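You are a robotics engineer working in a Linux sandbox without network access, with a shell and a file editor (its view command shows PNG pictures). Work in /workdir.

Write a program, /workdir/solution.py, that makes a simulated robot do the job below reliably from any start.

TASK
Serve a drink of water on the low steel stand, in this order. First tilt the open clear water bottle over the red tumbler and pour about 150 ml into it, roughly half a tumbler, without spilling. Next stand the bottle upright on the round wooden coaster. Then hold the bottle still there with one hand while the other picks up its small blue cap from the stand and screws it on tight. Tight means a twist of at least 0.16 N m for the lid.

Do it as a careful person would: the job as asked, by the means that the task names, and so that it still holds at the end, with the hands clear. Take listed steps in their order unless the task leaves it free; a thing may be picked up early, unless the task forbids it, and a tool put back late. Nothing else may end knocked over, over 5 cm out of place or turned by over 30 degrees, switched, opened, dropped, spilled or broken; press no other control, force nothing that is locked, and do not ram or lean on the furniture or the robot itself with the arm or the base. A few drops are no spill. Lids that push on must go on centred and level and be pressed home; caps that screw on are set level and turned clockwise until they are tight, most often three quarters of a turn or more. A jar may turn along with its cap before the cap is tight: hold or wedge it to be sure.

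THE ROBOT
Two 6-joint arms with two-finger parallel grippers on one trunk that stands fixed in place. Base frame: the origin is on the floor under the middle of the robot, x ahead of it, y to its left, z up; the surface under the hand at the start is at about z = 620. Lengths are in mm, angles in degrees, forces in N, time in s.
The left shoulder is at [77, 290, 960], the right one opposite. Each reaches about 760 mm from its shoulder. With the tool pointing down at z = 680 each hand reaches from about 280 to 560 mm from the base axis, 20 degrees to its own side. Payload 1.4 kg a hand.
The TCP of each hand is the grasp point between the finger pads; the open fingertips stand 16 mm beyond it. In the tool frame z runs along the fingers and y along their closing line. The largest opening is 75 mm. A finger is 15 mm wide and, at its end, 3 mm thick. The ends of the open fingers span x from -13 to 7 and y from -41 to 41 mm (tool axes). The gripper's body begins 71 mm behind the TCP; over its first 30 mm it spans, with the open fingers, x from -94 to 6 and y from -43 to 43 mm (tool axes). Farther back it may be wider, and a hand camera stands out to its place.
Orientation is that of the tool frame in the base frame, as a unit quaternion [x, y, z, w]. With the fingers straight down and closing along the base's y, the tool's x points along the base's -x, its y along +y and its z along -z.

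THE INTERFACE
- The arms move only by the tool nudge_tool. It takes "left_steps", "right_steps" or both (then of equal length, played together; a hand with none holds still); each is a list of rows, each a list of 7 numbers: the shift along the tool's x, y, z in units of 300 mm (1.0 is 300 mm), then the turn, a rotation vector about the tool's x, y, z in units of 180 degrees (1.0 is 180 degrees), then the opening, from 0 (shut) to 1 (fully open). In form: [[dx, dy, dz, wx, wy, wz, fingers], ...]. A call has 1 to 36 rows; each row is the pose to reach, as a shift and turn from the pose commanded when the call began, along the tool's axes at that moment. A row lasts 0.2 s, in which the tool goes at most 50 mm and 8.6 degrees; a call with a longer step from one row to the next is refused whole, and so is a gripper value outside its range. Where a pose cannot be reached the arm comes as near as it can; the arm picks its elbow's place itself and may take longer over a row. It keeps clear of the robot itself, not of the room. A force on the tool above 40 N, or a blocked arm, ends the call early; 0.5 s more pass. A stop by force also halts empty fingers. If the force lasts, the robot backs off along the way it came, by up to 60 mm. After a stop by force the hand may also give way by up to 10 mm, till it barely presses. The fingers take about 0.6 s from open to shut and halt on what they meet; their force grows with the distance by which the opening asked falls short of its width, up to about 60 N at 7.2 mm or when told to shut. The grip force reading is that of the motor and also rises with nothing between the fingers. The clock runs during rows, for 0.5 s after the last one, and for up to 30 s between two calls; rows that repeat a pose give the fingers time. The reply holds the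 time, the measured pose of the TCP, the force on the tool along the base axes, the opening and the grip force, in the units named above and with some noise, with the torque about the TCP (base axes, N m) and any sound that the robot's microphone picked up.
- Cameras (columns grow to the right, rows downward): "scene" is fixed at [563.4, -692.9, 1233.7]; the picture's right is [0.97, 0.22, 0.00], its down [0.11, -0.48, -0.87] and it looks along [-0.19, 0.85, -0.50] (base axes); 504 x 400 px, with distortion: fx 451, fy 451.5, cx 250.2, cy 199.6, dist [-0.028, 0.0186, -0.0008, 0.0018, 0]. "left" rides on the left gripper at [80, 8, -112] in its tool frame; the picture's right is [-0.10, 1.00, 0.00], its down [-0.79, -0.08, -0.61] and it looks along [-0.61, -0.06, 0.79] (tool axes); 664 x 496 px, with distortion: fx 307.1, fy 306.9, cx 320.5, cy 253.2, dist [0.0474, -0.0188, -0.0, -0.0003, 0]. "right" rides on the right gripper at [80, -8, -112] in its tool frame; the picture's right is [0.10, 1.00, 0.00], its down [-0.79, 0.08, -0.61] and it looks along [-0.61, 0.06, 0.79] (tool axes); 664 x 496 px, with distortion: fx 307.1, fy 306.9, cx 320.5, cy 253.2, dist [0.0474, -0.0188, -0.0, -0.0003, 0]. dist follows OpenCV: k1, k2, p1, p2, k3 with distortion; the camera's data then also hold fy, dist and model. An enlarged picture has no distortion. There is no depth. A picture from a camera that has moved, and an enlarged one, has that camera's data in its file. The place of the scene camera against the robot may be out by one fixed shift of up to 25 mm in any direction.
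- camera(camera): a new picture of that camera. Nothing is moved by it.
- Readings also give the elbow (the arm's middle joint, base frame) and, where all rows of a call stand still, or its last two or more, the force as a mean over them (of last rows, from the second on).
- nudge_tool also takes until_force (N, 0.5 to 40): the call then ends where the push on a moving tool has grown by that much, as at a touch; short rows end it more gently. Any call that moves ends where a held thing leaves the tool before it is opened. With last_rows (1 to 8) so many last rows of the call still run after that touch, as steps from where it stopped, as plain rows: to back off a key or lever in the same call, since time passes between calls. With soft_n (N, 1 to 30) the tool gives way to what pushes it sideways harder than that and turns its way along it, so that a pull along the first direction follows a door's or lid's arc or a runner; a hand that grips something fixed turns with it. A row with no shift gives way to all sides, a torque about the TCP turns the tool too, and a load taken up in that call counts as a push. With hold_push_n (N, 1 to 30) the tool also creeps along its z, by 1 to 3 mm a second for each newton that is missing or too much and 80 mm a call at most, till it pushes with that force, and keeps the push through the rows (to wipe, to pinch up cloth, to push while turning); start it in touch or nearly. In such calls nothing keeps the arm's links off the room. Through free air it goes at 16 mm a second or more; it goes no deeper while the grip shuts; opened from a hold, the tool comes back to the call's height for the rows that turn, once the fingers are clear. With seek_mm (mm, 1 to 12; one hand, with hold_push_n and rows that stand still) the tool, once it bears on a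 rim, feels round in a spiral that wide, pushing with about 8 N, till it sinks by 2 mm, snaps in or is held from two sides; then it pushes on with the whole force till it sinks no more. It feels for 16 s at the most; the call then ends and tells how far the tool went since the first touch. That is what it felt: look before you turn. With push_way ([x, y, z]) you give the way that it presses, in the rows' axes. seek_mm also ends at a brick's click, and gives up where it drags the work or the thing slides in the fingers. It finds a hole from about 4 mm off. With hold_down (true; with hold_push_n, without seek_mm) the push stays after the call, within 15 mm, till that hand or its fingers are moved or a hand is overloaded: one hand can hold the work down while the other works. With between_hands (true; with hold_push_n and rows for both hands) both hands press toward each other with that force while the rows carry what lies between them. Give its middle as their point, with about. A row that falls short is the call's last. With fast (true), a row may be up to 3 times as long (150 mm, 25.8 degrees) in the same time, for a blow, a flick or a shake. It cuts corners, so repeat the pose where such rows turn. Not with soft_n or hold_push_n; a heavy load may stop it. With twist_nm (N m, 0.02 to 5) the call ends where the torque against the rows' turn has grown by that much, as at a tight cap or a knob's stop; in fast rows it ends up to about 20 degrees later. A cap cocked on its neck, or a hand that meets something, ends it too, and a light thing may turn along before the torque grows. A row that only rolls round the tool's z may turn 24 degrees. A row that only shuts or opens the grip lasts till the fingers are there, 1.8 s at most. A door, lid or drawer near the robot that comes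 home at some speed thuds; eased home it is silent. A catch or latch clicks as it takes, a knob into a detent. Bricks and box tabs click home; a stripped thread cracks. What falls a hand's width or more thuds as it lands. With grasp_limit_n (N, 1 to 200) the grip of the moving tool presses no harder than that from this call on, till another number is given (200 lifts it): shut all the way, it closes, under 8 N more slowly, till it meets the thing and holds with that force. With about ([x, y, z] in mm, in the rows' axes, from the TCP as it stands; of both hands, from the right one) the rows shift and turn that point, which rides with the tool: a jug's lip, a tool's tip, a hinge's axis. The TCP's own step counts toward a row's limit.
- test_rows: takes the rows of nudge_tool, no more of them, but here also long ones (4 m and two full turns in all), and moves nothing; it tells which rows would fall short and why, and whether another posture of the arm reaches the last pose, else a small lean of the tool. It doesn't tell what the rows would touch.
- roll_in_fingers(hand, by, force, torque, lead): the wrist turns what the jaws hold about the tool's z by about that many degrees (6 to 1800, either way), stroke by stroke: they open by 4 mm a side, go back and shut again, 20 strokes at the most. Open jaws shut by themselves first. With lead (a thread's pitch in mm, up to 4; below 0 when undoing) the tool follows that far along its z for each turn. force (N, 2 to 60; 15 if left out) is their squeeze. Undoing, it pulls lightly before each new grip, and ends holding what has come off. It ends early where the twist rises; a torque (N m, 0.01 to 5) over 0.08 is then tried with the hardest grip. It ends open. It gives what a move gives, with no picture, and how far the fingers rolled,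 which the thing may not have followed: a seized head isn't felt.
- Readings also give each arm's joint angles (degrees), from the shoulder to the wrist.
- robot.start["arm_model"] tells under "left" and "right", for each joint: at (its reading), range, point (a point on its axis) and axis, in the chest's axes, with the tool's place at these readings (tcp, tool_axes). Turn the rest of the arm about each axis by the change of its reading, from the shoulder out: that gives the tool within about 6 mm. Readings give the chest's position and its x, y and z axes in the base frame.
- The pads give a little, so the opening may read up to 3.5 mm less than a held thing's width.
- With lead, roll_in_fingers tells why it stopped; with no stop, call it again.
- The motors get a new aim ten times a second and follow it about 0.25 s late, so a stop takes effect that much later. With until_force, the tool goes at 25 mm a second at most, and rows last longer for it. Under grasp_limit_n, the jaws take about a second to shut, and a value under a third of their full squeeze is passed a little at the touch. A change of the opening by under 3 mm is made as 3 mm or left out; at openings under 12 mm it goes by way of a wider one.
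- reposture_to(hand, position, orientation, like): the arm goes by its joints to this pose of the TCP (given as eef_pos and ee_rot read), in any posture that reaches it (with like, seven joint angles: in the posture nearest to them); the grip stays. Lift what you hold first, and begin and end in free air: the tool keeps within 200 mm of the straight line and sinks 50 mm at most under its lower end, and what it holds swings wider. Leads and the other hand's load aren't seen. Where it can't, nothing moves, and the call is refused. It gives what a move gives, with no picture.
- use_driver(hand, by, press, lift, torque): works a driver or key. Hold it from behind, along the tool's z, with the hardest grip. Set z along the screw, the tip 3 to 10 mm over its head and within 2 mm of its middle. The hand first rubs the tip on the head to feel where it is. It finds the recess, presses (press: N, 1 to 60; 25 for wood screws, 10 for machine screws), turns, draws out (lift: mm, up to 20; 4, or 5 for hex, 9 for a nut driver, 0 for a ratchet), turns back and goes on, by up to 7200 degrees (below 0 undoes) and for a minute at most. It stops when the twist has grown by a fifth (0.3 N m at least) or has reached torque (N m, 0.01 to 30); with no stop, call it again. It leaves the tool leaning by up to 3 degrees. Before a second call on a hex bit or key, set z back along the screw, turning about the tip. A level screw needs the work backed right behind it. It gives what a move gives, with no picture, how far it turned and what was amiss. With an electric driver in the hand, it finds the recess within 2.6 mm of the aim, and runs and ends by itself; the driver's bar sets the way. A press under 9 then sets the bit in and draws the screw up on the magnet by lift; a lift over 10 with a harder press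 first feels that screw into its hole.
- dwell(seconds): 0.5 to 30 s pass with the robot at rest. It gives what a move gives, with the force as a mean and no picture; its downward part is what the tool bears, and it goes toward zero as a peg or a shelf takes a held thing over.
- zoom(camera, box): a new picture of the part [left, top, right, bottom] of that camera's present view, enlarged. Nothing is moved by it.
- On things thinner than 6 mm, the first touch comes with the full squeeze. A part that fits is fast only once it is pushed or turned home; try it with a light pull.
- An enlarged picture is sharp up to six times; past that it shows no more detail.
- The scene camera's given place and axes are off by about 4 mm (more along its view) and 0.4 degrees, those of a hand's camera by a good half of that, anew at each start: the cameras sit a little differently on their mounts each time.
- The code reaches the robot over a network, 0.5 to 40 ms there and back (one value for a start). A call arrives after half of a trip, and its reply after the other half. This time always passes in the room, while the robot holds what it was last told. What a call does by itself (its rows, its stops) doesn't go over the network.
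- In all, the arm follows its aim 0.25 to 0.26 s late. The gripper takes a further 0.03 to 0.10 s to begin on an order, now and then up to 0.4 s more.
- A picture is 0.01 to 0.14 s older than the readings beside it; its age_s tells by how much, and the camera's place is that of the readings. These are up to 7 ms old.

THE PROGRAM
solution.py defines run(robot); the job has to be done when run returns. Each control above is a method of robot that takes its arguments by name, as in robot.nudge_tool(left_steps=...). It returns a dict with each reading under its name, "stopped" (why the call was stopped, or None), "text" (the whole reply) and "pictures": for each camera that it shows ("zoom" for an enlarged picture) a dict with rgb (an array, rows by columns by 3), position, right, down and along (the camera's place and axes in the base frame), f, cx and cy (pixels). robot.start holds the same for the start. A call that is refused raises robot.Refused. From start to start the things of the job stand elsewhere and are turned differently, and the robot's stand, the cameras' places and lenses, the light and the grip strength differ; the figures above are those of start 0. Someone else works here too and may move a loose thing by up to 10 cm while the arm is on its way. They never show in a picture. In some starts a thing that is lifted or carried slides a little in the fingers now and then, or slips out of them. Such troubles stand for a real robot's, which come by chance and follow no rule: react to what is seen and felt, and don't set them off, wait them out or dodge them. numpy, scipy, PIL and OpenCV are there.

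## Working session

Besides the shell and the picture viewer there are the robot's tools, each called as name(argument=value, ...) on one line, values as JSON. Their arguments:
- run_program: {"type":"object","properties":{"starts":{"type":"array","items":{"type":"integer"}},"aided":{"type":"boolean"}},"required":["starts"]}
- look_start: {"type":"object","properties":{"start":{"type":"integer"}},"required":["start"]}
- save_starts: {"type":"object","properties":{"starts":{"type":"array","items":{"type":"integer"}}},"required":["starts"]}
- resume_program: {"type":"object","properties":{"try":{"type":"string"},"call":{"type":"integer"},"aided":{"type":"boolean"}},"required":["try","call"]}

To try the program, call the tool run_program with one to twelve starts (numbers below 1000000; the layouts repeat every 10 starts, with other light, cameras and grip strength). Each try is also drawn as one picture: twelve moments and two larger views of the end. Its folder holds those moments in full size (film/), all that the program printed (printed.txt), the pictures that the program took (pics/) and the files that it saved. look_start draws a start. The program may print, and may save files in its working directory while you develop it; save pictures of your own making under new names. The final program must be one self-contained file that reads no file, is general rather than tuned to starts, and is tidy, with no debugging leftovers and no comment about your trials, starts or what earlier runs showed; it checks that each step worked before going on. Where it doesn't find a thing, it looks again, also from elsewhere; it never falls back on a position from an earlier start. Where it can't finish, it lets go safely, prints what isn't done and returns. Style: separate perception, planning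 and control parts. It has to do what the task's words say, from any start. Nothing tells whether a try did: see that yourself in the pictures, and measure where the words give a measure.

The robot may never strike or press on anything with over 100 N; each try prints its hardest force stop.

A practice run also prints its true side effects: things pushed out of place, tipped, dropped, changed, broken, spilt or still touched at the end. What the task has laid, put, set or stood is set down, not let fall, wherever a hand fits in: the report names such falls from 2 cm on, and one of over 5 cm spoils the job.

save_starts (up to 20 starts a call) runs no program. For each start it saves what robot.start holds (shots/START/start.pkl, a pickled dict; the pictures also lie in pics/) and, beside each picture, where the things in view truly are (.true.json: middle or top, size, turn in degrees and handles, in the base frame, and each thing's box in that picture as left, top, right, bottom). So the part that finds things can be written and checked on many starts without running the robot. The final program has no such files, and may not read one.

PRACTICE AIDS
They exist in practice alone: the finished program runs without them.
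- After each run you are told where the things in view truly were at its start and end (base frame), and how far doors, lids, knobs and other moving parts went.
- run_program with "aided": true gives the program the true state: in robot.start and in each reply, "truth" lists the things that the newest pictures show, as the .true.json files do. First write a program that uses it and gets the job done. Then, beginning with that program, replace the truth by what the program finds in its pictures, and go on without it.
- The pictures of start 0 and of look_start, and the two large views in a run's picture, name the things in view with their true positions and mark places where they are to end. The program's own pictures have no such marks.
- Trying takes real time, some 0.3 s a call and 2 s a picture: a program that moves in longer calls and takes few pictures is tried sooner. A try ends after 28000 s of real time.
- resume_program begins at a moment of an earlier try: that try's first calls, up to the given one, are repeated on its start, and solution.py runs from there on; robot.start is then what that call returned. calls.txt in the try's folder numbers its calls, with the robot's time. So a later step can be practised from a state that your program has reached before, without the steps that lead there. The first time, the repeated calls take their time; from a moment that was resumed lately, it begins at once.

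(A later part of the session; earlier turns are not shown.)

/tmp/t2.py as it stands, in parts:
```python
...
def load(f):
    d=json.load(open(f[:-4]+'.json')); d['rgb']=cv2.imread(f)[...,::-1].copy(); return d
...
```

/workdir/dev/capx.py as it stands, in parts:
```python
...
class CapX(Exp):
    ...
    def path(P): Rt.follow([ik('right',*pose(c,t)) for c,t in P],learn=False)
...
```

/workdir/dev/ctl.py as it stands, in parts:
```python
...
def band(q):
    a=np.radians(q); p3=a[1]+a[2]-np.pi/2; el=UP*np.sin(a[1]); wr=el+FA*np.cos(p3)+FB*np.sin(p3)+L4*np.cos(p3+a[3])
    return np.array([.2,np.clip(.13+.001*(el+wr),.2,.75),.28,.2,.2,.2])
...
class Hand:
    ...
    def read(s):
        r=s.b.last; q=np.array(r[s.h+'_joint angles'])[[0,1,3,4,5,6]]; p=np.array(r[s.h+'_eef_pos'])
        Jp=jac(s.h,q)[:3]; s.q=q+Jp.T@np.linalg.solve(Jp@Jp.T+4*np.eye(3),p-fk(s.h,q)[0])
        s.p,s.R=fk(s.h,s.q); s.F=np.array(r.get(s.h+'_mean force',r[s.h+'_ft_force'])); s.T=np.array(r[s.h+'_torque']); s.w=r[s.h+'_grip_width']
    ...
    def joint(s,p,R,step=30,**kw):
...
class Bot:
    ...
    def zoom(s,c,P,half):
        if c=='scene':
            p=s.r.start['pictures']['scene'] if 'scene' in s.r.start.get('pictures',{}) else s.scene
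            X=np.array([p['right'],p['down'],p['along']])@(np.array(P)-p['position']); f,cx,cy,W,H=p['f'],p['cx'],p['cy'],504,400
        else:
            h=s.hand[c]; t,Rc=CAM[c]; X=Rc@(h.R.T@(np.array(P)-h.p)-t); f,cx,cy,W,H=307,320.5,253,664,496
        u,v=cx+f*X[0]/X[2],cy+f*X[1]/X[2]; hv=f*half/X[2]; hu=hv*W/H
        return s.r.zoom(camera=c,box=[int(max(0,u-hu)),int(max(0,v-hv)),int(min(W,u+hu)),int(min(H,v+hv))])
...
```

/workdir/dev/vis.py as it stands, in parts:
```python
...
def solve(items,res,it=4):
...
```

View /tmp/m.png

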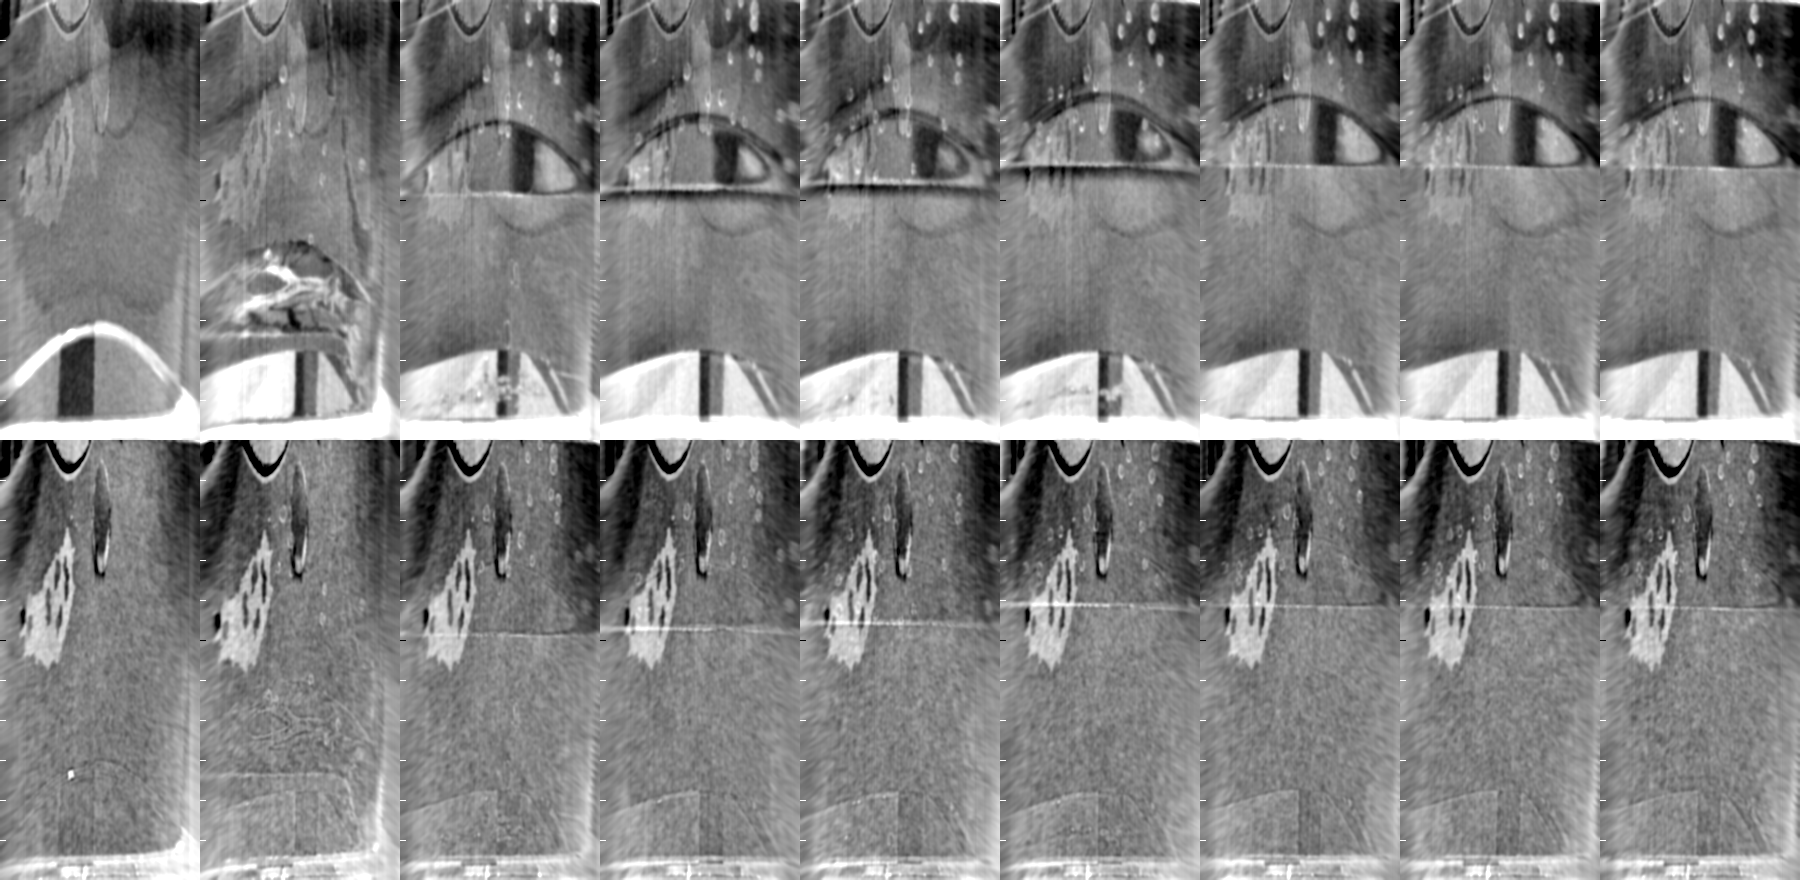

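```bash
mkdir -p /workdir/src; cd /workdir/src; cat > a_base.py <<'E'
"""Serve a drink of water: pour into the tumbler, stand the bottle on the coaster, screw its cap on.

The left hand handles the bottle. The right hand watches it with its camera and then fits the cap.
Lengths are in mm, angles in degrees, forces in N, torques in N m; poses are 4 x 4 matrices.
"""
from collections import namedtuple
from itertools import product

import cv2
import numpy as np
from scipy.spatial import cKDTree
from scipy.spatial.transform import Rotation

TABLE = 620.0
COASTER_TOP = TABLE + 4.5
BOTTLE_HEIGHT = 213.0
TUMBLER_HEIGHT = 114.5
SERVING_ML = 150.0
SIDES = ("left", "right")
THINGS = ("tumbler", "bottle", "coaster", "cap")


class Trouble(Exception):
    """A step cannot be finished."""


# ======================================================================================
# Geometry (the functions broadcast over leading axes)
# ======================================================================================

def spin(axis, angle):
    """A turn about coordinate axis 0, 1 or 2."""
    angle = np.radians(angle)
    pose = np.tile(np.eye(4), np.shape(angle) + (1, 1))
    i, j = (axis + 1) % 3, (axis + 2) % 3
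    pose[..., i, i] = pose[..., j, j] = np.cos(angle)
    pose[..., j, i] = np.sin(angle)
    pose[..., i, j] = -np.sin(angle)
    return pose


def shift(x=0.0, y=0.0, z=0.0):
    x, y, z = np.broadcast_arrays(x, y, z)
    pose = np.tile(np.eye(4), x.shape + (1, 1))
    pose[..., 0, 3], pose[..., 1, 3], pose[..., 2, 3] = x, y, z
    return pose


def frame(position, turn=(0.0, 0.0, 0.0)):
    """One pose from a position and a rotation vector."""
    pose = np.eye(4)
    pose[:3, :3] = cv2.Rodrigues(np.radians(np.array(turn, float)))[0]
    pose[:3, 3] = position
    return pose


def aimed(pitch):
    """The tool pointing along x and down by pitch, its fingers closing level, its camera below."""
    return spin(1, 90 + np.asarray(pitch))


def origin(pose):
    return pose[..., :3, 3]


def invert(pose):
    return np.linalg.inv(pose)


def transform(pose, points):
    return np.asarray(points) @ np.swapaxes(pose[..., :3, :3], -1, -2) + pose[..., None, :3, 3]


def turn_between(start, end):
    """The rotation vector from one pose to another, in the first one's axes."""
    return Rotation.from_matrix(start[:3, :3].T @ end[:3, :3]).as_rotvec(degrees=True)


def blend(start, end, fractions):
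    """Poses on the straight way from one pose to another."""
    fractions = np.asarray(fractions)[:, None]
    poses = np.tile(np.eye(4), (len(fractions), 1, 1))
    turns = Rotation.from_rotvec(fractions * turn_between(start, end), degrees=True)
    poses[:, :3, :3] = start[:3, :3] @ turns.as_matrix()
    poses[:, :3, 3] = origin(start) + fractions * (origin(end) - origin(start))
    return poses


def eased(count):
    """Fractions of a way that starts and ends gently."""
    u = np.arange(1, count + 1) / count
    return u * u * (3 - 2 * u)


def length(vector):
    return np.linalg.norm(vector, axis=-1)


def unit(vector):
    return vector / (length(vector)[..., None] + 1e-12)


def bearing(vector):
    return np.degrees(np.arctan2(vector[..., 1], vector[..., 0]))


def lean(pose):
    """How far the pose's z axis is off the vertical."""
    return np.degrees(np.arccos(np.clip(pose[2, 2], -1, 1)))


def circle(radius, height, angles):
    a = np.radians(angles)
    return np.stack(np.broadcast_arrays(radius * np.cos(a), radius * np.sin(a), height), -1)


def grid(*axes):
    """Every combination of the given values, as one flat array for each axis."""
    return [values.ravel() for values in np.meshgrid(*axes, indexing="ij")]


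class Arm:
    """Closed-form kinematics of one arm, for the six joints that move."""

    LIMITS = np.array([[-148, 173], [-88, 118], [15, 175], [-88, 88], [2, 178], [-118, 118]], float)
    SHOULDER_OUT, UPPER, FORE, FORE_UP, WRIST = 20.0, 264.0, 245.0, 60.0, 74.0
    TOOL = np.array([44.0, 0.0, 166.3])

    def __init__(self, side):
        self.sign = 1 if side == "left" else -1
        self.base = np.array([60.0, 300.0 * self.sign, 960.0])

    def links(self, joints):
        """Poses of the elbow, the wrist's first joint, the wrist's centre and the tool."""
        q = np.moveaxis(np.asarray(joints, float), -1, 0)
        shoulder = shift(*self.base) @ spin(2, -self.sign * q[0]) @ shift(x=self.SHOULDER_OUT)
        elbow = shoulder @ spin(1, q[1]) @ shift(z=self.UPPER) @ spin(1, q[2] - 90)
        wrist = elbow @ shift(x=self.FORE, z=self.FORE_UP) @ spin(1, q[3])
        centre = wrist @ shift(x=self.WRIST) @ spin(2, self.sign * (q[4] - 90))
        tool = centre @ spin(0, -self.sign * q[5]) @ spin(1, 90) @ shift(*self.TOOL)
        return elbow, wrist, centre, tool

    def forward(self, joints):
        return self.links(joints)[-1]

    def inverse(self, pose):
        """Joint angles for a tool pose; out of reach, the elbow comes out beyond its limit."""
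        reach = origin(pose) - pose[..., :3, :3] @ self.TOOL - self.base
        swing = bearing(reach)
        m = spin(2, -swing) @ pose @ spin(1, -90)
        yaw = np.arcsin(np.clip(m[..., 1, 0], -1, 1))
        pitch = np.arctan2(-m[..., 2, 0], m[..., 0, 0])
        roll = np.arctan2(-m[..., 1, 2], m[..., 1, 1])
        out = length(reach[..., :2]) - self.SHOULDER_OUT - self.WRIST * np.cos(pitch)
        up = reach[..., 2] + self.WRIST * np.sin(pitch)
        span, fore = np.hypot(out, up), np.hypot(self.FORE, self.FORE_UP)
        bend = np.arccos(np.clip((self.UPPER ** 2 + span ** 2 - fore ** 2) / (2 * self.UPPER * span), -1, 1))
        upper = np.pi / 2 - np.arctan2(up, out) - bend
        forearm = np.arctan2(self.FORE_UP, self.FORE) - np.arctan2(
            up - self.UPPER * np.cos(upper), out - self.UPPER * np.sin(upper))
        return np.degrees(np.stack([
            -self.sign * np.radians(swing), upper, forearm - upper + np.pi / 2, pitch - forearm,
            self.sign * yaw + np.pi / 2, -self.sign * roll], -1))

    def margin(self, joints):
        """Degrees left to the nearest joint limit."""
        return np.minimum(joints - self.LIMITS[:, 0], self.LIMITS[:, 1] - joints).min(-1)

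    def jacobian(self, joints):
        """The tool's shift (3 rows) and turn (3 rows) in base axes for a degree of each joint."""
        poses = self.forward(joints + 0.01 * np.vstack([np.zeros(6), np.eye(6)]))
        skew = poses[1:, :3, :3] @ poses[0, :3, :3].T
        turns = np.degrees([skew[:, 2, 1], skew[:, 0, 2], skew[:, 1, 0]])
        return np.vstack([(origin(poses[1:]) - origin(poses[0])).T, turns]) / 0.01


E
cat > b_perception.py <<'E'
# ======================================================================================
# Perception
# ======================================================================================

# Every thing is round, and is known by coloured parts made of circles (radius, height). A part's
# outline is its whole "hull", the near half of a "ring", or the "lower" or "upper" edge of a band.
Part = namedtuple("Part", "kind colour circles contrast")
SHAPES = {
    "tumbler": [Part("hull", "red", [(27.8, -0.5), (35.4, TUMBLER_HEIGHT)], 0.12)],
    "coaster": [Part("hull", "wood", [(47.6, 0.0), (47.7, 4.5)], 0.06)],
    "cap": [Part("hull", "blue", [(15.75, 0.3), (15.5, 11.2), (14.5, 12.8)], 0.08)],
    "bottle": [Part("ring", "blue", [(15.2, 196.2), (15.3, 199.9)], 0.05),
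               Part("lower", "blue", [(32.3, 62.2)], 0.05),
               Part("upper", "blue", [(32.2, 111.1)], 0.05)],
}
# The stronger and the weaker channel of a colour, and the contrasts at which it begins and is sure.
COLOURS = {"blue": (2, 1, 0.035, 0.125), "red": (0, 1, 0.08, 0.23), "wood": (1, 2, 0.06, 0.14)}
# Enlarged pictures that show a thing well: the height on its axis and half the size of each.
CLOSE_UPS = {"tumbler": [(57, 75)], "coaster": [(2, 55)], "cap": [(6, 25)], "bottle": [(85, 45), (200, 25)]}


class View:
    """A picture from a hand's camera."""

    BORDER = 220

    def __init__(self, picture, side, tool_reading):
        self.side = side
        self.image = cv2.GaussianBlur(picture["rgb"].astype(np.float32), (0, 0), 0.6)
        self.size = np.array(self.image.shape[1::-1])
        self.focal = np.array([picture["f"], picture.get("fy", picture["f"])], float)
        self.centre = np.array([picture["cx"], picture["cy"]]) - 0.5
        self.distortion = picture.get("dist", np.zeros(5))
        axes = Rotation.from_matrix(np.transpose([picture["right"], picture["down"], picture["along"]]))
        self.mount = invert(tool_reading) @ frame(picture["position"], axes.as_rotvec(degrees=True))
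        self.contrast, self.likeness = {}, {}
        for colour, (strong, weak, _, _) in COLOURS.items():
            a, b = self.image[..., strong], self.image[..., weak]
            self.contrast[colour] = (a - b) / (a + b + 16)
        for colour, (_, _, begins, sure) in COLOURS.items():
            level = self.contrast[colour] - (colour == "red") * np.maximum(self.contrast["wood"], 0)
            level = level - np.median(level[::8, ::8]).clip(-0.08, 0.08)
            self.likeness[colour] = np.pad(np.clip((level - begins) / (sure - begins), 0, 1), self.BORDER)

    def project(self, pose, points):
        """Pixels of points of a thing that has this pose in the camera's frame."""
        x, y, z = np.moveaxis(transform(pose, points), -1, 0)
        x, y = x / np.maximum(z, 1), y / np.maximum(z, 1)
        r2 = np.minimum(x * x + y * y, 3)
        k1, k2, p1, p2, k3 = self.distortion
        gain = 1 + r2 * (k1 + r2 * (k2 + r2 * k3))
        return self.centre + self.focal * np.stack([x * gain + 2 * p1 * x * y + p2 * (r2 + 2 * x * x),
                                                    y * gain + 2 * p2 * x * y + p1 * (r2 + 2 * y * y)], -1)

    def scale(self, pose, height):
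        """Pixels to the mm at this height on a thing's axis."""
        return self.focal[0] / max(50, transform(pose, [(0, 0, height)])[0, 2])

    def shows(self, pose, part, spare=0):
        middle = [(0, 0, np.mean(part.circles, 0)[1])]
        pixel = self.project(pose, middle)[0]
        return transform(pose, middle)[0, 2] > 50 and np.all((pixel > -spare) & (pixel < self.size + spare))

    @staticmethod
    def sample(layer, pixels):
        """A layer's values at a table of pixels; NaN outside the picture."""
        pixels = pixels.astype(np.float32)
        return cv2.remap(layer, pixels[..., 0], pixels[..., 1], cv2.INTER_LINEAR,
                         borderMode=cv2.BORDER_CONSTANT, borderValue=[np.nan] * 4)


def outline(view, pose, part, count):
    """Points on a part's outline: in the thing's frame, as pixels, and their outward normals."""
    eye = origin(invert(pose))
    if part.kind in ("lower", "upper"):
        radius, height = part.circles[0]
        half = 0.93 * np.degrees(np.arccos(min(1, radius / length(eye[:2]))))
        angles = bearing(eye) + np.linspace(-half, half, count // 2)
        points = circle(radius, height, angles)
        pixels = view.project(pose, points)
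        tangents = view.project(pose, circle(radius, height, angles + 0.5)) - pixels
        outward = view.project(pose, points + (0, 0, 1 if part.kind == "upper" else -1)) - pixels
    else:
        corners = np.vstack([circle(r, z, bearing(eye) + np.arange(0, 360, 5)) for r, z in part.circles])
        flat = view.project(pose, corners)
        hull = cv2.convexHull(flat.astype(np.float32), returnPoints=False)[:, 0]
        hull = np.append(hull, hull[0])
        sides = np.diff(flat[hull], axis=0)
        way = np.append(0, np.cumsum(length(sides) + 1e-9))
        at = (np.arange(count) + 0.5) / count * way[-1]
        points = np.stack([np.interp(at, way, corners[hull, k]) for k in range(3)], -1)
        tangents = sides[np.searchsorted(way, at) - 1]
        if part.kind == "ring":
            near = points[:, :2] @ unit(eye[:2]) > -7
            points, tangents = points[near], tangents[near]
        pixels = view.project(pose, points)
        outward = pixels - flat.mean(0)
    normals = unit(tangents[:, ::-1] * (1, -1))
    return points, pixels, normals * np.sign((normals * outward).sum(1))[:, None]


def match(view, pose, name, reach):
    """Slide a thing's outline over the picture, up to about reach mm.

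    Gives a score up to 1 and, for each part found, a point of the thing and the pixel it lies at.
    """
    parts = SHAPES[name]
    scale = view.scale(pose, parts[-1].circles[0][1])
    window = int(np.clip(reach * scale, 10, 100))
    side = 2 * window + 1
    responses, middles = [], []
    for part in parts:
        points, pixels, normals = outline(view, pose, part, 32)
        part_scale = view.scale(pose, part.circles[0][1])
        inside = part_scale * (0.15 * part.circles[0][0] if part.kind == "hull" else 1.2)
        outside = max(2, inside) + (part.kind != "hull") * 2.5 * part_scale
        likeness = view.likeness[part.colour]
        corners = np.rint([pixels - inside * normals, pixels + outside * normals]) + view.BORDER - window
        usable = np.all((corners >= 0) & (corners < np.array(likeness.shape[::-1]) - side), axis=(0, 2))
        response = np.zeros((side, side), np.float32)
        for (x, y), (u, v) in zip(*corners[:, usable].astype(int)):
            response += likeness[y:y + side, x:x + side] * (1 - likeness[v:v + side, u:u + side])
        responses.append(response / max(len(points), 1))
        middles.append(points.mean(0))
    play = int(np.ceil(5 * scale)) if len(parts) > 1 else 0
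    kernel = np.ones((2 * play + 1, 2 * play + 1), np.uint8)
    total = np.mean([cv2.dilate(response, kernel) + 0.1 * response for response in responses], 0) / 1.1
    best = np.array(cv2.minMaxLoc(total)[3])
    low, high = np.maximum(best - play, 0), best + play + 1
    marks = []
    for response, middle in zip(responses, middles):
        _, peak, _, where = cv2.minMaxLoc(response[low[1]:high[1], low[0]:high[0]])
        if peak > 0.2:
            marks.append((middle, view.project(pose, [middle])[0] + low + where - window))
    return (float(total.max()) if marks else 0.0), marks


def find_edges(view, pose, part, reach):
    """Where the part's colour ends, within reach pixels of its outline: points, pixels, normals."""
    points, pixels, normals = outline(view, pose, part, 48)
    steps = np.arange(-reach - 2, reach + 2.01, 0.5)
    rays = pixels[:, None] + steps[:, None] * normals[:, None]
    along = (normals[:, ::-1] * (-1, 1))[:, None]
    profile = np.mean([view.sample(view.contrast[part.colour], rays + k * along) for k in (-1, 0, 1)], 0)
    wide = np.nan_to_num(profile[:, :-6] - profile[:, 6:])
    fine = np.nan_to_num(profile[:, 2:-4] - profile[:, 4:-2])
    steps, rows = steps[3:-3], np.arange(len(points))
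    best = np.argmax((fine * np.exp(-0.5 * (steps / (1.2 * reach)) ** 2))[:, 1:-1], 1) + 1
    before, peak, after = (fine[rows, best + k] for k in (-1, 0, 1))
    offset = steps[best] + 0.5 * np.clip(0.5 * (before - after) / np.minimum(before - 2 * peak + after, -1e-6), -1, 1)
    sharp = (np.maximum(wide[rows, best], 2 * peak) > part.contrast) & (peak >= before) & (peak >= after)
    return points[sharp], (pixels + offset[:, None] * normals)[sharp], normals[sharp]


class Scene:
    """One Gaussian estimate of where the things are and of how far each hand is off its reading.

    A hand has a shift (base axes) and a turn (tool axes). A thing has a shift and a lean from its
    anchor, a pose in the base frame or, while it is carried, in the frame of the hand that holds it.
    """

    HAND_SPREAD = np.array([5.0, 5.0, 5.0, 3.0, 3.0, 3.0])
    STANDING = np.array([40.0, 40.0, 0.2, 0.1, 0.1])
    IN_FINGERS = np.array([2.0, 2.0, 4.0, 2.5, 2.5])

    def __init__(self, hands):
        self.hands = hands
        self.slot = {side: np.arange(6) + 6 * i for i, side in enumerate(SIDES)}
        self.slot.update({name: np.arange(5) + 12 + 5 * i for i, name in enumerate(THINGS)})
        self.mean = np.zeros(32)
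        self.cov = np.diag(np.concatenate([self.HAND_SPREAD] * 2 + [self.STANDING] * 4) ** 2)
        self.anchor, self.holder = {}, {}
        self.last_joints = {side: hand.joints for side, hand in hands.items()}

    def tool(self, side):
        """The hand's true pose."""
        error = self.mean[self.slot[side]]
        return frame(error[:3]) @ self.hands[side].pose @ frame((0, 0, 0), error[3:])

    def reading(self, side, pose):
        """What the motors read when the hand truly has this pose."""
        error = self.mean[self.slot[side]]
        return frame(-error[:3]) @ pose @ frame((0, 0, 0), -error[3:])

    def local(self, name):
        """A thing's pose in the hand that carries it, or else in the base frame."""
        offset = self.mean[self.slot[name]]
        return self.anchor[name] @ frame(offset[:3], (*offset[3:], 0))

    def pose(self, name):
        return self.tool(self.holder[name]) @ self.local(name) if name in self.holder else self.local(name)

    def foot(self, name):
        return origin(self.pose(name))

    def camera(self, view):
        return self.tool(view.side) @ view.mount

    def in_view(self, view, name):
        return invert(self.camera(view)) @ self.pose(name)

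    def standing(self):
        return [name for name in self.anchor if name not in self.holder]

    def carried(self, side):
        return next((name for name, holder in self.holder.items() if holder == side), None)

    def put(self, name, anchor, spread=STANDING, holder=None):
        """Begin a thing's estimate anew."""
        slot = self.slot[name]
        self.anchor[name] = anchor
        self.holder.pop(name, None)
        if holder:
            self.holder[name] = holder
        self.mean[slot] = self.cov[slot, :] = self.cov[:, slot] = 0
        self.loosen(name, spread)

    def attach(self, name, side):
        self.put(name, invert(self.tool(side)) @ self.pose(name), self.IN_FINGERS, side)

    def loosen(self, name, spread):
        self.cov[self.slot[name], self.slot[name]] += np.square(spread)

    def allow_for_motion(self):
        """A hand's error changes with its posture: the farther it has gone, the less is known."""
        for side, hand in self.hands.items():
            moved = length(hand.joints - self.last_joints[side])
            self.last_joints[side] = hand.joints
            kept, slot = np.exp(-moved / 200), self.slot[side][:3]
            self.mean[slot] *= kept
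            self.cov[slot, :] *= kept
            self.cov[:, slot] *= kept
            offset = self.HAND_SPREAD[:3] * np.sqrt(1 - kept ** 2) + 0.2
            self.loosen(side, np.append(offset, [0.08 + min(0.015 * moved, 1.2)] * 3))

    def linearise(self, misfit, names):
        """A misfit's value and its derivatives by the estimate of these hands and things."""
        value = misfit()
        slopes = np.zeros((len(value), len(self.mean)))
        names = set(names) | {self.holder[name] for name in names if name in self.holder}
        for i in np.concatenate([self.slot[name] for name in names]):
            self.mean[i] += 0.01
            slopes[:, i] = (misfit() - value) / 0.01
            self.mean[i] -= 0.01
        return value, slopes

    def surprise(self, misfit, names):
        """By how many standard deviations a sighting is off what is expected."""
        value, slopes = self.linearise(misfit, names)
        return np.sqrt(value @ np.linalg.solve(slopes @ self.cov @ slopes.T + np.eye(len(value)), value))

    def fuse(self, misfit, names, prior=None, robust=False):
        """Fit the estimate to a sighting, starting from a prior (mean and covariance)."""
        mean, cov = prior or (self.mean.copy(), self.cov)
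        known = np.linalg.inv(cov)
        for _ in range(3):
            value, slopes = self.linearise(misfit, names)
            weighted = slopes.T * (0.3 / (1 + value ** 2) if robust else 1)
            self.cov = np.linalg.inv(known + weighted @ slopes)
            self.mean -= self.cov @ (weighted @ value + known @ (self.mean - mean))


class Eyes:
    """Takes pictures with the hands' cameras and keeps the scene up to date."""

    PLAUSIBLE = 0.2     # the score that confirms a thing where it is expected
    CONVINCING = 0.45   # the score that finds it anywhere else

    def __init__(self, robot, scene):
        self.robot, self.scene = robot, scene

    def picture(self, side):
        return View(self.robot.camera(camera=side)["pictures"][side], side, self.scene.hands[side].pose)

    def close_up(self, view, name, height, half):
        """An enlarged picture round a point on a thing's axis, where there is one to be had."""
        pose = self.scene.in_view(view, name)
        pixel = view.project(pose, [(0, 0, height)])[0]
        extent = view.size / view.size[1] * max(half * view.scale(pose, height), view.size[1] / 12)
        if extent[1] > 0.4 * view.size[1] or np.any((pixel < 0) | (pixel > view.size)):
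            return None
        pixel = np.clip(pixel, extent, view.size - extent)
        box = [int(edge) for edge in (*(pixel - extent), *(pixel + extent))]
        picture = self.robot.zoom(camera=view.side, box=box)["pictures"]["zoom"]
        return View(picture, view.side, self.scene.hands[view.side].pose)

    def look(self, side, closely=(), names=THINGS):
        """Look once; gives the names of the things that were seen."""
        scene = self.scene
        scene.allow_for_motion()
        if scene.carried(side):
            scene.loosen(scene.carried(side), scene.IN_FINGERS)
        view = self.picture(side)
        seen = [name for name in names if self.confirm(view, name) or self.search(view, name)]
        sights = [(view, name) for name in seen]
        for name in set(closely) & set(seen):
            close_ups = [self.close_up(view, name, *aim) for aim in CLOSE_UPS[name]]
            sights += [(close_up, name) for close_up in close_ups if close_up]
        seen = self.refine(sights)
        for name in set(seen) & set(scene.standing()):
            doubt = 0.3 + 0.005 * length(origin(scene.in_view(view, name)))
            scene.loosen(name, (doubt, doubt, 0, 0, 0))
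        return seen

    def mark_misfit(self, view, name, marks):
        points, pixels = map(np.array, zip(*marks))
        noise = 1 + 2 * view.scale(self.scene.in_view(view, name), points[0, 2])
        return lambda: (view.project(self.scene.in_view(view, name), points) - pixels).ravel() / noise

    def confirm(self, view, name):
        """Find a thing near where it is thought to be."""
        scene = self.scene
        if name not in scene.anchor:
            return False
        pose = scene.in_view(view, name)
        if not any(view.shows(pose, part) for part in SHAPES[name]):
            return False
        score, marks = match(view, pose, name, 40)
        if score < self.PLAUSIBLE:
            return False
        misfit, involved = self.mark_misfit(view, name, marks), (view.side, name)
        if scene.surprise(misfit, involved) > 4:
            if name not in scene.holder or score < 0.35:
                return False
            scene.loosen(name, 4 * scene.IN_FINGERS)
        scene.fuse(misfit, involved)
        return True

    def search(self, view, name):
        """Find a standing thing anywhere on the stand or, if it has been seen before, near its old place."""
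        scene = self.scene
        if name in scene.holder:
            return False
        height = scene.foot(name)[2] if name in scene.anchor else TABLE
        places = shift(*grid(np.arange(330, 850, 55), np.arange(-350, 450, 55), [height]))
        if name in scene.anchor:
            places = places[length(origin(places) - scene.foot(name)) < 150]
        to_camera = invert(scene.camera(view))
        places = [place for place in places if view.shows(to_camera @ place, SHAPES[name][-1], 30)]
        rough = sorted((self.slide(view, name, place) for place in places), key=lambda found: -found[0])
        better = [self.slide(view, name, place) for score, place, _ in rough[:5] if score > self.PLAUSIBLE]
        better = [found for found in better if not self.behind_bottle(view, name, found[1])]
        score, place, marks = max(better, key=lambda found: found[0], default=(0, None, None))
        if score < self.CONVINCING:
            return False
        scene.put(name, place)
        scene.fuse(self.mark_misfit(view, name, marks), (view.side, name))
        return True

    def slide(self, view, name, place):
        """Match a thing round a place on the stand; gives the score, the better place and the marks."""
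        to_camera = invert(self.scene.camera(view))
        score, marks = match(view, to_camera @ place, name, 35)
        if marks:
            points, pixels = map(np.array, zip(*marks))
            here, ahead, aside = view.project(to_camera @ shift([0, 1, 0], [0, 0, 1]) @ place, points).reshape(3, -1)
            step = np.linalg.lstsq(np.transpose([ahead - here, aside - here]), pixels.ravel() - here, rcond=None)[0]
            place = shift(*np.clip(step, -80, 80)) @ place
        return score, place, marks

    def behind_bottle(self, view, name, place):
        """Whether what looks like the cap at this place may be the blue of the bottle."""
        if name != "cap" or "bottle" not in self.scene.anchor:
            return False
        eye = origin(self.scene.camera(view))
        axis = transform(self.scene.pose("bottle"), circle(0, np.linspace(50, 205, 12), 0))
        return length(np.cross(axis - eye, unit(origin(place) - eye))).min() < 38

    def refine(self, sights, reaches=(5, 2.5, 1.2)):
        """Fit the outlines of (view, name) pairs to the pictures' edges; gives the names that fitted."""
        scene = self.scene
        prior, edges = (scene.mean.copy(), scene.cov), []

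        def misfit():
            return np.concatenate([((view.project(scene.in_view(view, name), points) - pixels) * normals).sum(1)
                                   for view, name, points, pixels, normals in edges])

        for reach in reaches:
            edges = []
            for view, name in sights:
                pose, found = scene.in_view(view, name), []
                for part in SHAPES[name]:
                    if view.shows(pose, part, 40):
                        pixel_reach = max(1.5, reach * view.scale(pose, part.circles[0][1]))
                        points, pixels, normals = find_edges(view, pose, part, pixel_reach)
                        if len(points) >= 5:
                            found.append((points, pixels, normals / max(0.5, 0.25 * pixel_reach)))
                if found:
                    edges.append((view, name, *map(np.vstack, zip(*found))))
            if edges:
                scene.fuse(misfit, {key for view, name, *_ in edges for key in (view.side, name)}, prior, True)
        return {name for _, name, points, *_ in edges if len(points) >= 10}


E
cat > /tmp/t3.py <<'E'
import pickle,glob
d=pickle.load(open('/workdir/runs/009_start1/data.pkl','rb'))
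print(type(d), len(d))
def sh(o,k=0):
    if isinstance(o,dict): return {a:(sh(b,k+1) if k<1 else type(b).__name__) for a,b in o.items()}
    if isinstance(o,(list,tuple)): return [sh(o[0],k),len(o)] if o else []
    return type(o).__name__
print(str(sh(d))[:1500])
E
python3 /tmp/t3.py; cat /workdir/runs/009_start1/solution.py; ls /workdir/runs/009_start1/pics
```

```text
<class 'tuple'> 2
[{'water bottle': 'ndarray', 'tumbler': 'ndarray', 'coaster': 'ndarray', 'lid': 'ndarray'}, 2]
import sys,json; sys.path.insert(0,'/workdir/dev')
from ctl import *
from search0 import margin
def run(robot):
    b=Bot(robot); T={k:np.array(v['centre']) for k,v in b.truth().items()}; L,Rt=b.L,b.Rt
    B=T['water bottle']; U=T['tumbler']; C=T['coaster']; log=[]; n=[0]
    def look(h):
        H=b.hand[h]; r=robot.camera(camera=h); T.update({k:np.array(v['centre']) for k,v in b.truth(r).items()}); pics=[r['pictures'][h]]
        for k,P,half in [('b',B+[0,0,-20],65),('r',B+[0,0,90],35),('u',U,80),('c',C,50)]+([('l',T['lid'],30)] if 'lid' in T else []):
            t,Rc=CAM[h]; X=Rc@(H.R.T@(P-H.p)-t)
            if abs(X[0]/X[2])<.95 and -.75<X[1]/X[2]<.35: pics.append(b.zoom(h,P,max(half+.04*X[2],X[2]*.14))['pictures']['zoom'])
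        log.append(dict(hand=h,q=H.q,p=H.p,R=H.R,pics=pics))
    def move(H,P,yaw,pitch,back):
        for dp in range(0,50,3):
            R=side(yaw,pitch+dp); p=P-R[:,2]*back
            if margin(H.h,p,R)>3: H.joint(p,R,tries=1); return
        print('no pose')
    yaw=np.degrees(np.arctan2(B[1]-300,B[0]-60)); yr=np.degrees(np.arctan2(U[1]+300,U[0]-60))
    move(Rt,np.array([380,-200,960.]),35,65,0); look('right')
    move(L,np.r_[B[:2],860],yaw,48,130); look('left')
    if np.linalg.norm(B[:2]-U[:2])>130 or U[0]>B[0]: move(L,np.r_[B[:2],760],yaw,30,110); look('left')
    move(L,np.array([380,230,960.]),-25,65,0); look('left')
    move(Rt,np.r_[U[:2],690],yr+10,42,300); look('right')
    if 'lid' in T:
        K=T['lid']; move(Rt,np.r_[K[:2],680],np.degrees(np.arctan2(K[1]+300,K[0]-60)),50,90); look('right')
    import pickle; pickle.dump((T,log),open('data.pkl','wb'))
000_left.json
000_left.png
000_right.json
000_right.png
000_scene.json
000_scene.png
003_right.json
003_right.png
004_zoom.json
004_zoom.png
005_zoom.json
005_zoom.png
006_zoom.json
006_zoom.png
007_zoom.json
007_zoom.png
008_zoom.json
008_zoom.png
012_left.json
012_left.png
013_zoom.json
013_zoom.png
016_left.json
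016_left.png
017_zoom.json
017_zoom.png
018_zoom.json
018_zoom.png
019_zoom.json
019_zoom.png
020_zoom.json
020_zoom.png
021_zoom.json
021_zoom.png
025_right.json
025_right.png
026_zoom.json
026_zoom.png
027_zoom.json
027_zoom.png
028_zoom.json
028_zoom.png
031_right.json
031_right.png
032_zoom.json
032_zoom.png
033_zoom.json
033_zoom.png
034_zoom.json
034_zoom.png
```

```bash
cd /workdir; cat > dev/build.py <<'E'
import glob,sys
s=''.join(open(f).read() for f in sorted(glob.glob('/workdir/src/[a-z]_*.py'))).rstrip()+'\n'
open('/workdir/dev/sol.py','w').write(s)
if len(sys.argv)>1:
    if sys.argv[1]!='clean': s+='\n'+open('/workdir/dev/'+sys.argv[1]+'.py').read()
    open('/workdir/solution.py','w').write(s)
E
python3 dev/build.py; cat > dev/t_find.py <<'E'
import sys,time,pickle,glob; sys.path.insert(0,'/workdir/dev')
from sol import *
import sol
np.set_printoptions(precision=1,suppress=True,linewidth=200)
NM={'water bottle':'bottle','tumbler':'tumbler','coaster':'coaster','lid':'cap'}
class H: pass
class Rb:
    def camera(s,camera): return {'pictures':{camera:s.pic}}
for s in range(20):
    d=pickle.load(open(f'/workdir/shots/{s}/start.pkl','rb'))
    for h in SIDES:
        q=np.array(d[h+'_joint angles'])[[0,1,3,4,5,6]]; T=Arm(h).forward(q); assert length(origin(T)-d[h+'_eef_pos'])<1.5; assert np.abs(Arm(h).inverse(T)-q).max()<1e-6
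for f in sorted(glob.glob('/workdir/runs/009_start*/data.pkl')):
    T,log=pickle.load(open(f,'rb')); T={NM[k]:v for k,v in T.items()}; print(f[-20:])
    for e in log:
        hands={h:H() for h in SIDES}
        for h in SIDES: hands[h].joints=e['q']; hands[h].pose=Arm(h).forward(e['q'])
        sc=Scene(hands); r=Rb(); r.pic=e['pics'][0]; ey=Eyes(r,sc); t=time.time(); scores={}
        o=ey.slide
        def sl(view,name,place):
            x=o(view,name,place)
            if not ey.behind_bottle(view,name,x[1]): scores.setdefault(name,[]).append((x[0],origin(x[1])))
            return x
        ey.slide=sl; seen=ey.look(e['hand']); out=''
        for n in THINGS:
            S=scores.get(n,[]); 
            if n not in T: out+=f' {n[:3]} ?{max([a for a,p in S],default=0):.2f}'; continue
            good=max([a for a,p in S if length(p[:2]-T[n][:2])<70],default=0); bad=max([a for a,p in S if length(p[:2]-T[n][:2])>=70],default=0)
            out+=f' | {n[:3]} {good:.2f}/{bad:.2f} '+(('%4.0f%4.0f'%tuple(sc.foot(n)[:2]-T[n][:2])) if n in seen else '   -    ')
        print(' ',e['hand'][0],out,sc.mean[sc.slot[e['hand']]][3:],'%.1fs'%(time.time()-t))
E
python3 dev/t_find.py
```

```text
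/009_start1/data.pkl
  r  | tum 0.78/0.21    -     | bot 0.41/0.20    -     | coa 1.00/0.00   10   6 | cap 1.00/0.41   13  10 [ 0.1 -0.8  0.1] 0.7s
  l  | tum 0.00/0.00    -     | bot 0.30/0.38    -     | coa 0.00/0.00    -     | cap 0.00/0.00    -     [0. 0. 0.] 0.2s
  l  | tum 0.78/0.00    1  -5 | bot 0.47/0.17    5 -13 | coa 0.99/0.42   -7  -3 | cap 1.00/0.22   -5  -9 [ 0.3  1.1 -0.5] 0.7s
  r  | tum 0.83/0.30   19  24 | bot 0.49/0.51    7  17 | coa 0.00/0.00    -     | cap 0.00/0.21    -     [-0.4  0.9 -0.2] 0.5s
  r  | tum 0.77/0.42    -     | bot 0.18/0.27    -     | coa 0.34/0.00    -     | cap 0.98/0.26    4   4 [-0.3  0.8 -0.3] 0.5s
009_start10/data.pkl
  r  | tum 0.67/0.00   -1  -5 | bot 0.80/0.27    0   0 | coa 1.00/0.00   -1  -4 | cap 0.89/0.00   -1  -6 [ 0.6 -0.2 -0.1] 0.7s
  l  | tum 0.77/0.25   22  -5 | bot 0.31/0.38    -     | coa 1.00/0.00   15  -5 | cap 1.00/0.37   18  -7 [ 0.3 -0.1 -0. ] 0.5s
  l  | tum 0.85/0.53   29  -4 | bot 0.90/0.47    7  -3 | coa 1.00/0.00   12  -4 | cap 1.00/0.00   18  -8 [ 0.3  0.2 -0.2] 0.6s
  l  | tum 0.72/0.00   31 -11 | bot 0.42/0.30    -     | coa 0.65/0.30   15  -3 | cap 1.00/0.40   18  -7 [ 0.9 -1.1 -0.1] 0.6s
  r  | tum 0.73/0.25   -0  -3 | bot 0.60/0.42   -1  -0 | coa 0.00/0.00    -     | cap 0.00/0.00    -     [ 0.2 -0.  -0.4] 0.4s
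  r  | tum 0.88/0.51   -8 -12 | bot 0.00/0.13    -     | coa 0.87/0.00    -     | cap 0.98/0.00    2  -2 [ 1.1 -1.4 -1.3] 0.5s
/009_start2/data.pkl
  r  | tum 0.78/0.25   10  14 | bot 0.40/0.31    -     | coa 1.00/0.20    0  -2 | cap 1.00/0.75   10   2 [ 1.1  0.5 -1. ] 0.6s
  l  | tum 0.81/0.24    -     | bot 0.31/0.42    -     | coa 0.00/0.00    -     | cap 0.00/0.40    -     [-0.8 -1.2  1. ] 0.2s
  l  | tum 0.85/0.54    4   1 | bot 0.89/0.52    4  -1 | coa 0.00/0.22    -     | cap 0.00/0.00    -     [-1.  -0.   0.8] 0.3s
  l  | tum 0.74/0.21   11  -3 | bot 0.59/0.24    6  -3 | coa 1.00/0.33    9  -6 | cap 1.00/0.34   14 -10 [-0.8 -0.7  0.7] 0.7s
  r  | tum 0.80/0.25   26  18 | bot 0.72/0.61    5   1 | coa 0.46/0.22    -     | cap 0.00/0.00    -     [ 1.1  1.6 -0.3] 0.4s
  r  | tum 0.50/0.25    -     | bot 0.80/0.57    3   1 | coa 1.00/0.24    5   3 | cap 0.94/0.59    6   2 [1.  0.9 0.2] 0.5s
/009_start3/data.pkl
  r  | tum 0.32/0.82   60  61 | bot 0.36/0.23    -     | coa 1.00/0.00   20  21 | cap 0.89/0.52   35  30 [-0.2  0.5 -0.1] 0.6s
  l  | tum 0.66/0.27   31   3 | bot 0.30/0.40    -     | coa 0.00/0.00    -     | cap 1.00/0.37   26  -2 [ 0.  -0.6  0.2] 0.4s
  l  | tum 0.00/0.00    -     | bot 0.86/0.51    3   2 | coa 0.23/0.27    -     | cap 0.98/0.00   21   7 [-1.6 -0.2  2.1] 0.5s
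  l  | tum 0.43/0.28    -     | bot 0.58/0.32    6   7 | coa 1.00/0.00   21   3 | cap 1.00/0.00   26  12 [-0.3 -1.1  0.5] 0.6s
  r  | tum 0.80/0.82    -     | bot 0.72/0.48   -3  11 | coa 0.00/0.00    -     | cap 0.00/0.00    -     [-0.  3.  0.] 0.4s
  r  | tum 0.52/0.47    -     | bot 0.00/0.14    -     | coa 0.00/0.00    -     | cap 0.97/0.00   11  16 [-1.   0.7  1.2] 0.4s
/009_start5/data.pkl
  r  | tum 0.25/0.83   61  69 | bot 0.18/0.66   16  56 | coa 1.00/0.00   18  28 | cap 1.00/0.00   30  32 [ 0.6  1.1 -0.1] 0.7s
  l  | tum 0.62/0.45  -45   8 | bot 0.30/0.35    -     | coa 0.00/0.00    -     | cap 0.66/0.43  -27  17 [ 1.4 -0.2 -2. ] 0.4s
  l  | tum 0.35/0.80  -56  11 | bot 0.63/0.51    3   1 | coa 0.00/0.00    -     | cap 0.66/0.00  -10   7 [ 2.1 -1.4 -1.5] 0.4s
  l  | tum 0.57/0.00   -7   6 | bot 0.38/0.37    -     | coa 1.00/0.00   -2   8 | cap 1.00/0.40   -5  10 [ 1.  -2.6 -1. ] 0.6s
  r  | tum 0.76/0.82   16  28 | bot 0.78/0.31   -6   4 | coa 0.00/0.00    -     | cap 0.00/0.30    -     [ 0.7  3.9 -0.6] 0.3s
  r  | tum 0.76/0.87    -     | bot 0.08/0.12    -     | coa 0.87/0.00    3  10 | cap 0.95/0.00    7  17 [ 0.4  1.6 -1.2] 0.4s
/009_start7/data.pkl
  r  | tum 0.63/0.00   18  -5 | bot 0.33/0.30    -     | coa 1.00/0.00   16  -4 | cap 1.00/0.66   16  -3 [-1.   0.8  0.9] 0.7s
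  l  | tum 0.53/0.00    -     | bot 0.31/0.34    -     | coa 0.50/0.00    -     | cap 0.00/0.38    -     [ 0.1 -0.4 -0.1] 0.4s
  l  | tum 0.00/0.00    -     | bot 0.66/0.51    0   1 | coa 0.91/0.00    1  -2 | cap 0.00/0.00    -     [ 0.7 -0.7 -0.6] 0.4s
  l  | tum 0.43/0.00    -     | bot 0.48/0.32   -1  -1 | coa 1.00/0.36   -1  -4 | cap 1.00/0.20   -0  -8 [ 0.5 -1.  -0.3] 0.6s
  r  | tum 0.77/0.73    -     | bot 0.76/0.59   14  10 | coa 0.00/0.22    -     | cap 0.00/0.00    -     [0.2 2.1 0.7] 0.3s
  r  | tum 0.20/0.00    -     | bot 0.70/0.51    6   8 | coa 1.00/0.00   12  10 | cap 0.95/0.00   12   7 [-1.5  2.  -0.8] 0.5s
/009_start8/data.pkl
  r  | tum 0.60/0.68    -     | bot 0.27/0.63   32  46 | coa 1.00/0.20   22  17 | cap 0.99/0.00   18  10 [ 1.4  1.2 -0.2] 0.6s
  l  | tum 0.68/0.22    -     | bot 0.31/0.41    -     | coa 0.77/0.22   16 -15 | cap 0.00/0.59   26 -22 [-1.8  0.6  2.2] 0.5s
  l  | tum 0.72/0.28    -     | bot 0.64/0.34   -4  -1 | coa 0.72/0.35   12 -11 | cap 0.61/0.32   15 -21 [-1.5  0.3  3.3] 0.5s
  l  | tum 0.47/0.00    -     | bot 0.28/0.29    -     | coa 1.00/0.28   14 -20 | cap 0.89/0.34   30 -27 [-1.3  1.2  0.2] 0.5s
  r  | tum 0.79/0.81   16  53 | bot 0.22/0.67   36 122 | coa 0.00/0.24    -     | cap 0.00/0.60  -26 576 [ 0.9  2.5 -1. ] 0.4s
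  r  | tum 0.40/0.66    -     | bot 0.00/0.14    -     | coa 0.86/0.59    -     | cap 0.95/0.00   -2   8 [0.5 3.8 0.4] 0.5s
/009_start9/data.pkl
  r  | tum 0.00/0.00    -     | bot 0.53/0.30   18  -9 | coa 1.00/0.00   12  -5 | cap 1.00/0.00    7 -10 [ 4.2 -2.4 -2.7] 0.5s
  l  | tum 0.40/0.24    -     | bot 0.30/0.41    -     | coa 0.00/0.00    -     | cap 0.99/0.37   13 -12 [-0.2  0.4  0.1] 0.3s
  l  | tum 0.67/0.59    -     | bot 0.91/0.49    1   0 | coa 0.00/0.20    -     | cap 0.92/0.00    9  -0 [-1.   1.   0.9] 0.4s
  l  | tum 0.74/0.00   10   6 | bot 0.59/0.26   11   2 | coa 1.00/0.32   15  -2 | cap 1.00/0.00   21  -3 [ 0.  -0.8  0. ] 0.5s
  r  | tum 0.00/0.00    -     | bot 0.40/0.37    -     | coa 0.00/0.00    -     | cap 0.00/0.52    -     [0.1 0.3 0. ] 0.2s
  r  | tum 0.00/0.00    -     | bot 0.53/0.43   10 -16 | coa 0.78/0.00    -     | cap 0.93/0.00   -3 -10 [ 4.2 -0.6 -2.5] 0.4s
```

```bash
cd /workdir; cat > dev/dbg.py <<'E'
from sol import *
def draw(sc,view,names=None,scale=1,edges=True):
    im=cv2.resize(view.image.clip(0,255).astype(np.uint8),None,fx=scale,fy=scale,interpolation=cv2.INTER_CUBIC).copy()
    for n in names or sc.anchor:
        if n not in sc.anchor: continue
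        pose=sc.in_view(view,n)
        for part in SHAPES[n]:
            if view.shows(pose,part,40):
                for p in outline(view,pose,part,48)[1]: cv2.circle(im,tuple(int(x) for x in np.clip((p+.5)*scale,-9999,9999)),1,(0,255,0),-1)
    return im[...,::-1].copy()
E
cat > /tmp/t4.py <<'E'
import sys,time,pickle,glob; sys.path.insert(0,'/workdir/dev')
from dbg import *
class H: pass
class Rb:
    def camera(s,camera): return {'pictures':{camera:s.pic}}
out=[]
for st,k in [(1,0),(3,0),(8,3),(8,4),(7,0),(9,3)]:
    T,log=pickle.load(open(f'/workdir/runs/009_start{st}/data.pkl','rb')); e=log[k]
    hands={h:H() for h in SIDES}
    for h in SIDES: hands[h].joints=e['q']; hands[h].pose=Arm(h).forward(e['q'])
    sc=Scene(hands); r=Rb(); r.pic=e['pics'][0]; ey=Eyes(r,sc); ey.look(e['hand']); out.append(draw(sc,ey.picture(e['hand']))[:360])
cv2.imwrite('/tmp/m.png',np.vstack([np.hstack(out[:3]),np.hstack(out[3:])]))
E
python3 /tmp/t4.py
```

```text
(no output)
```

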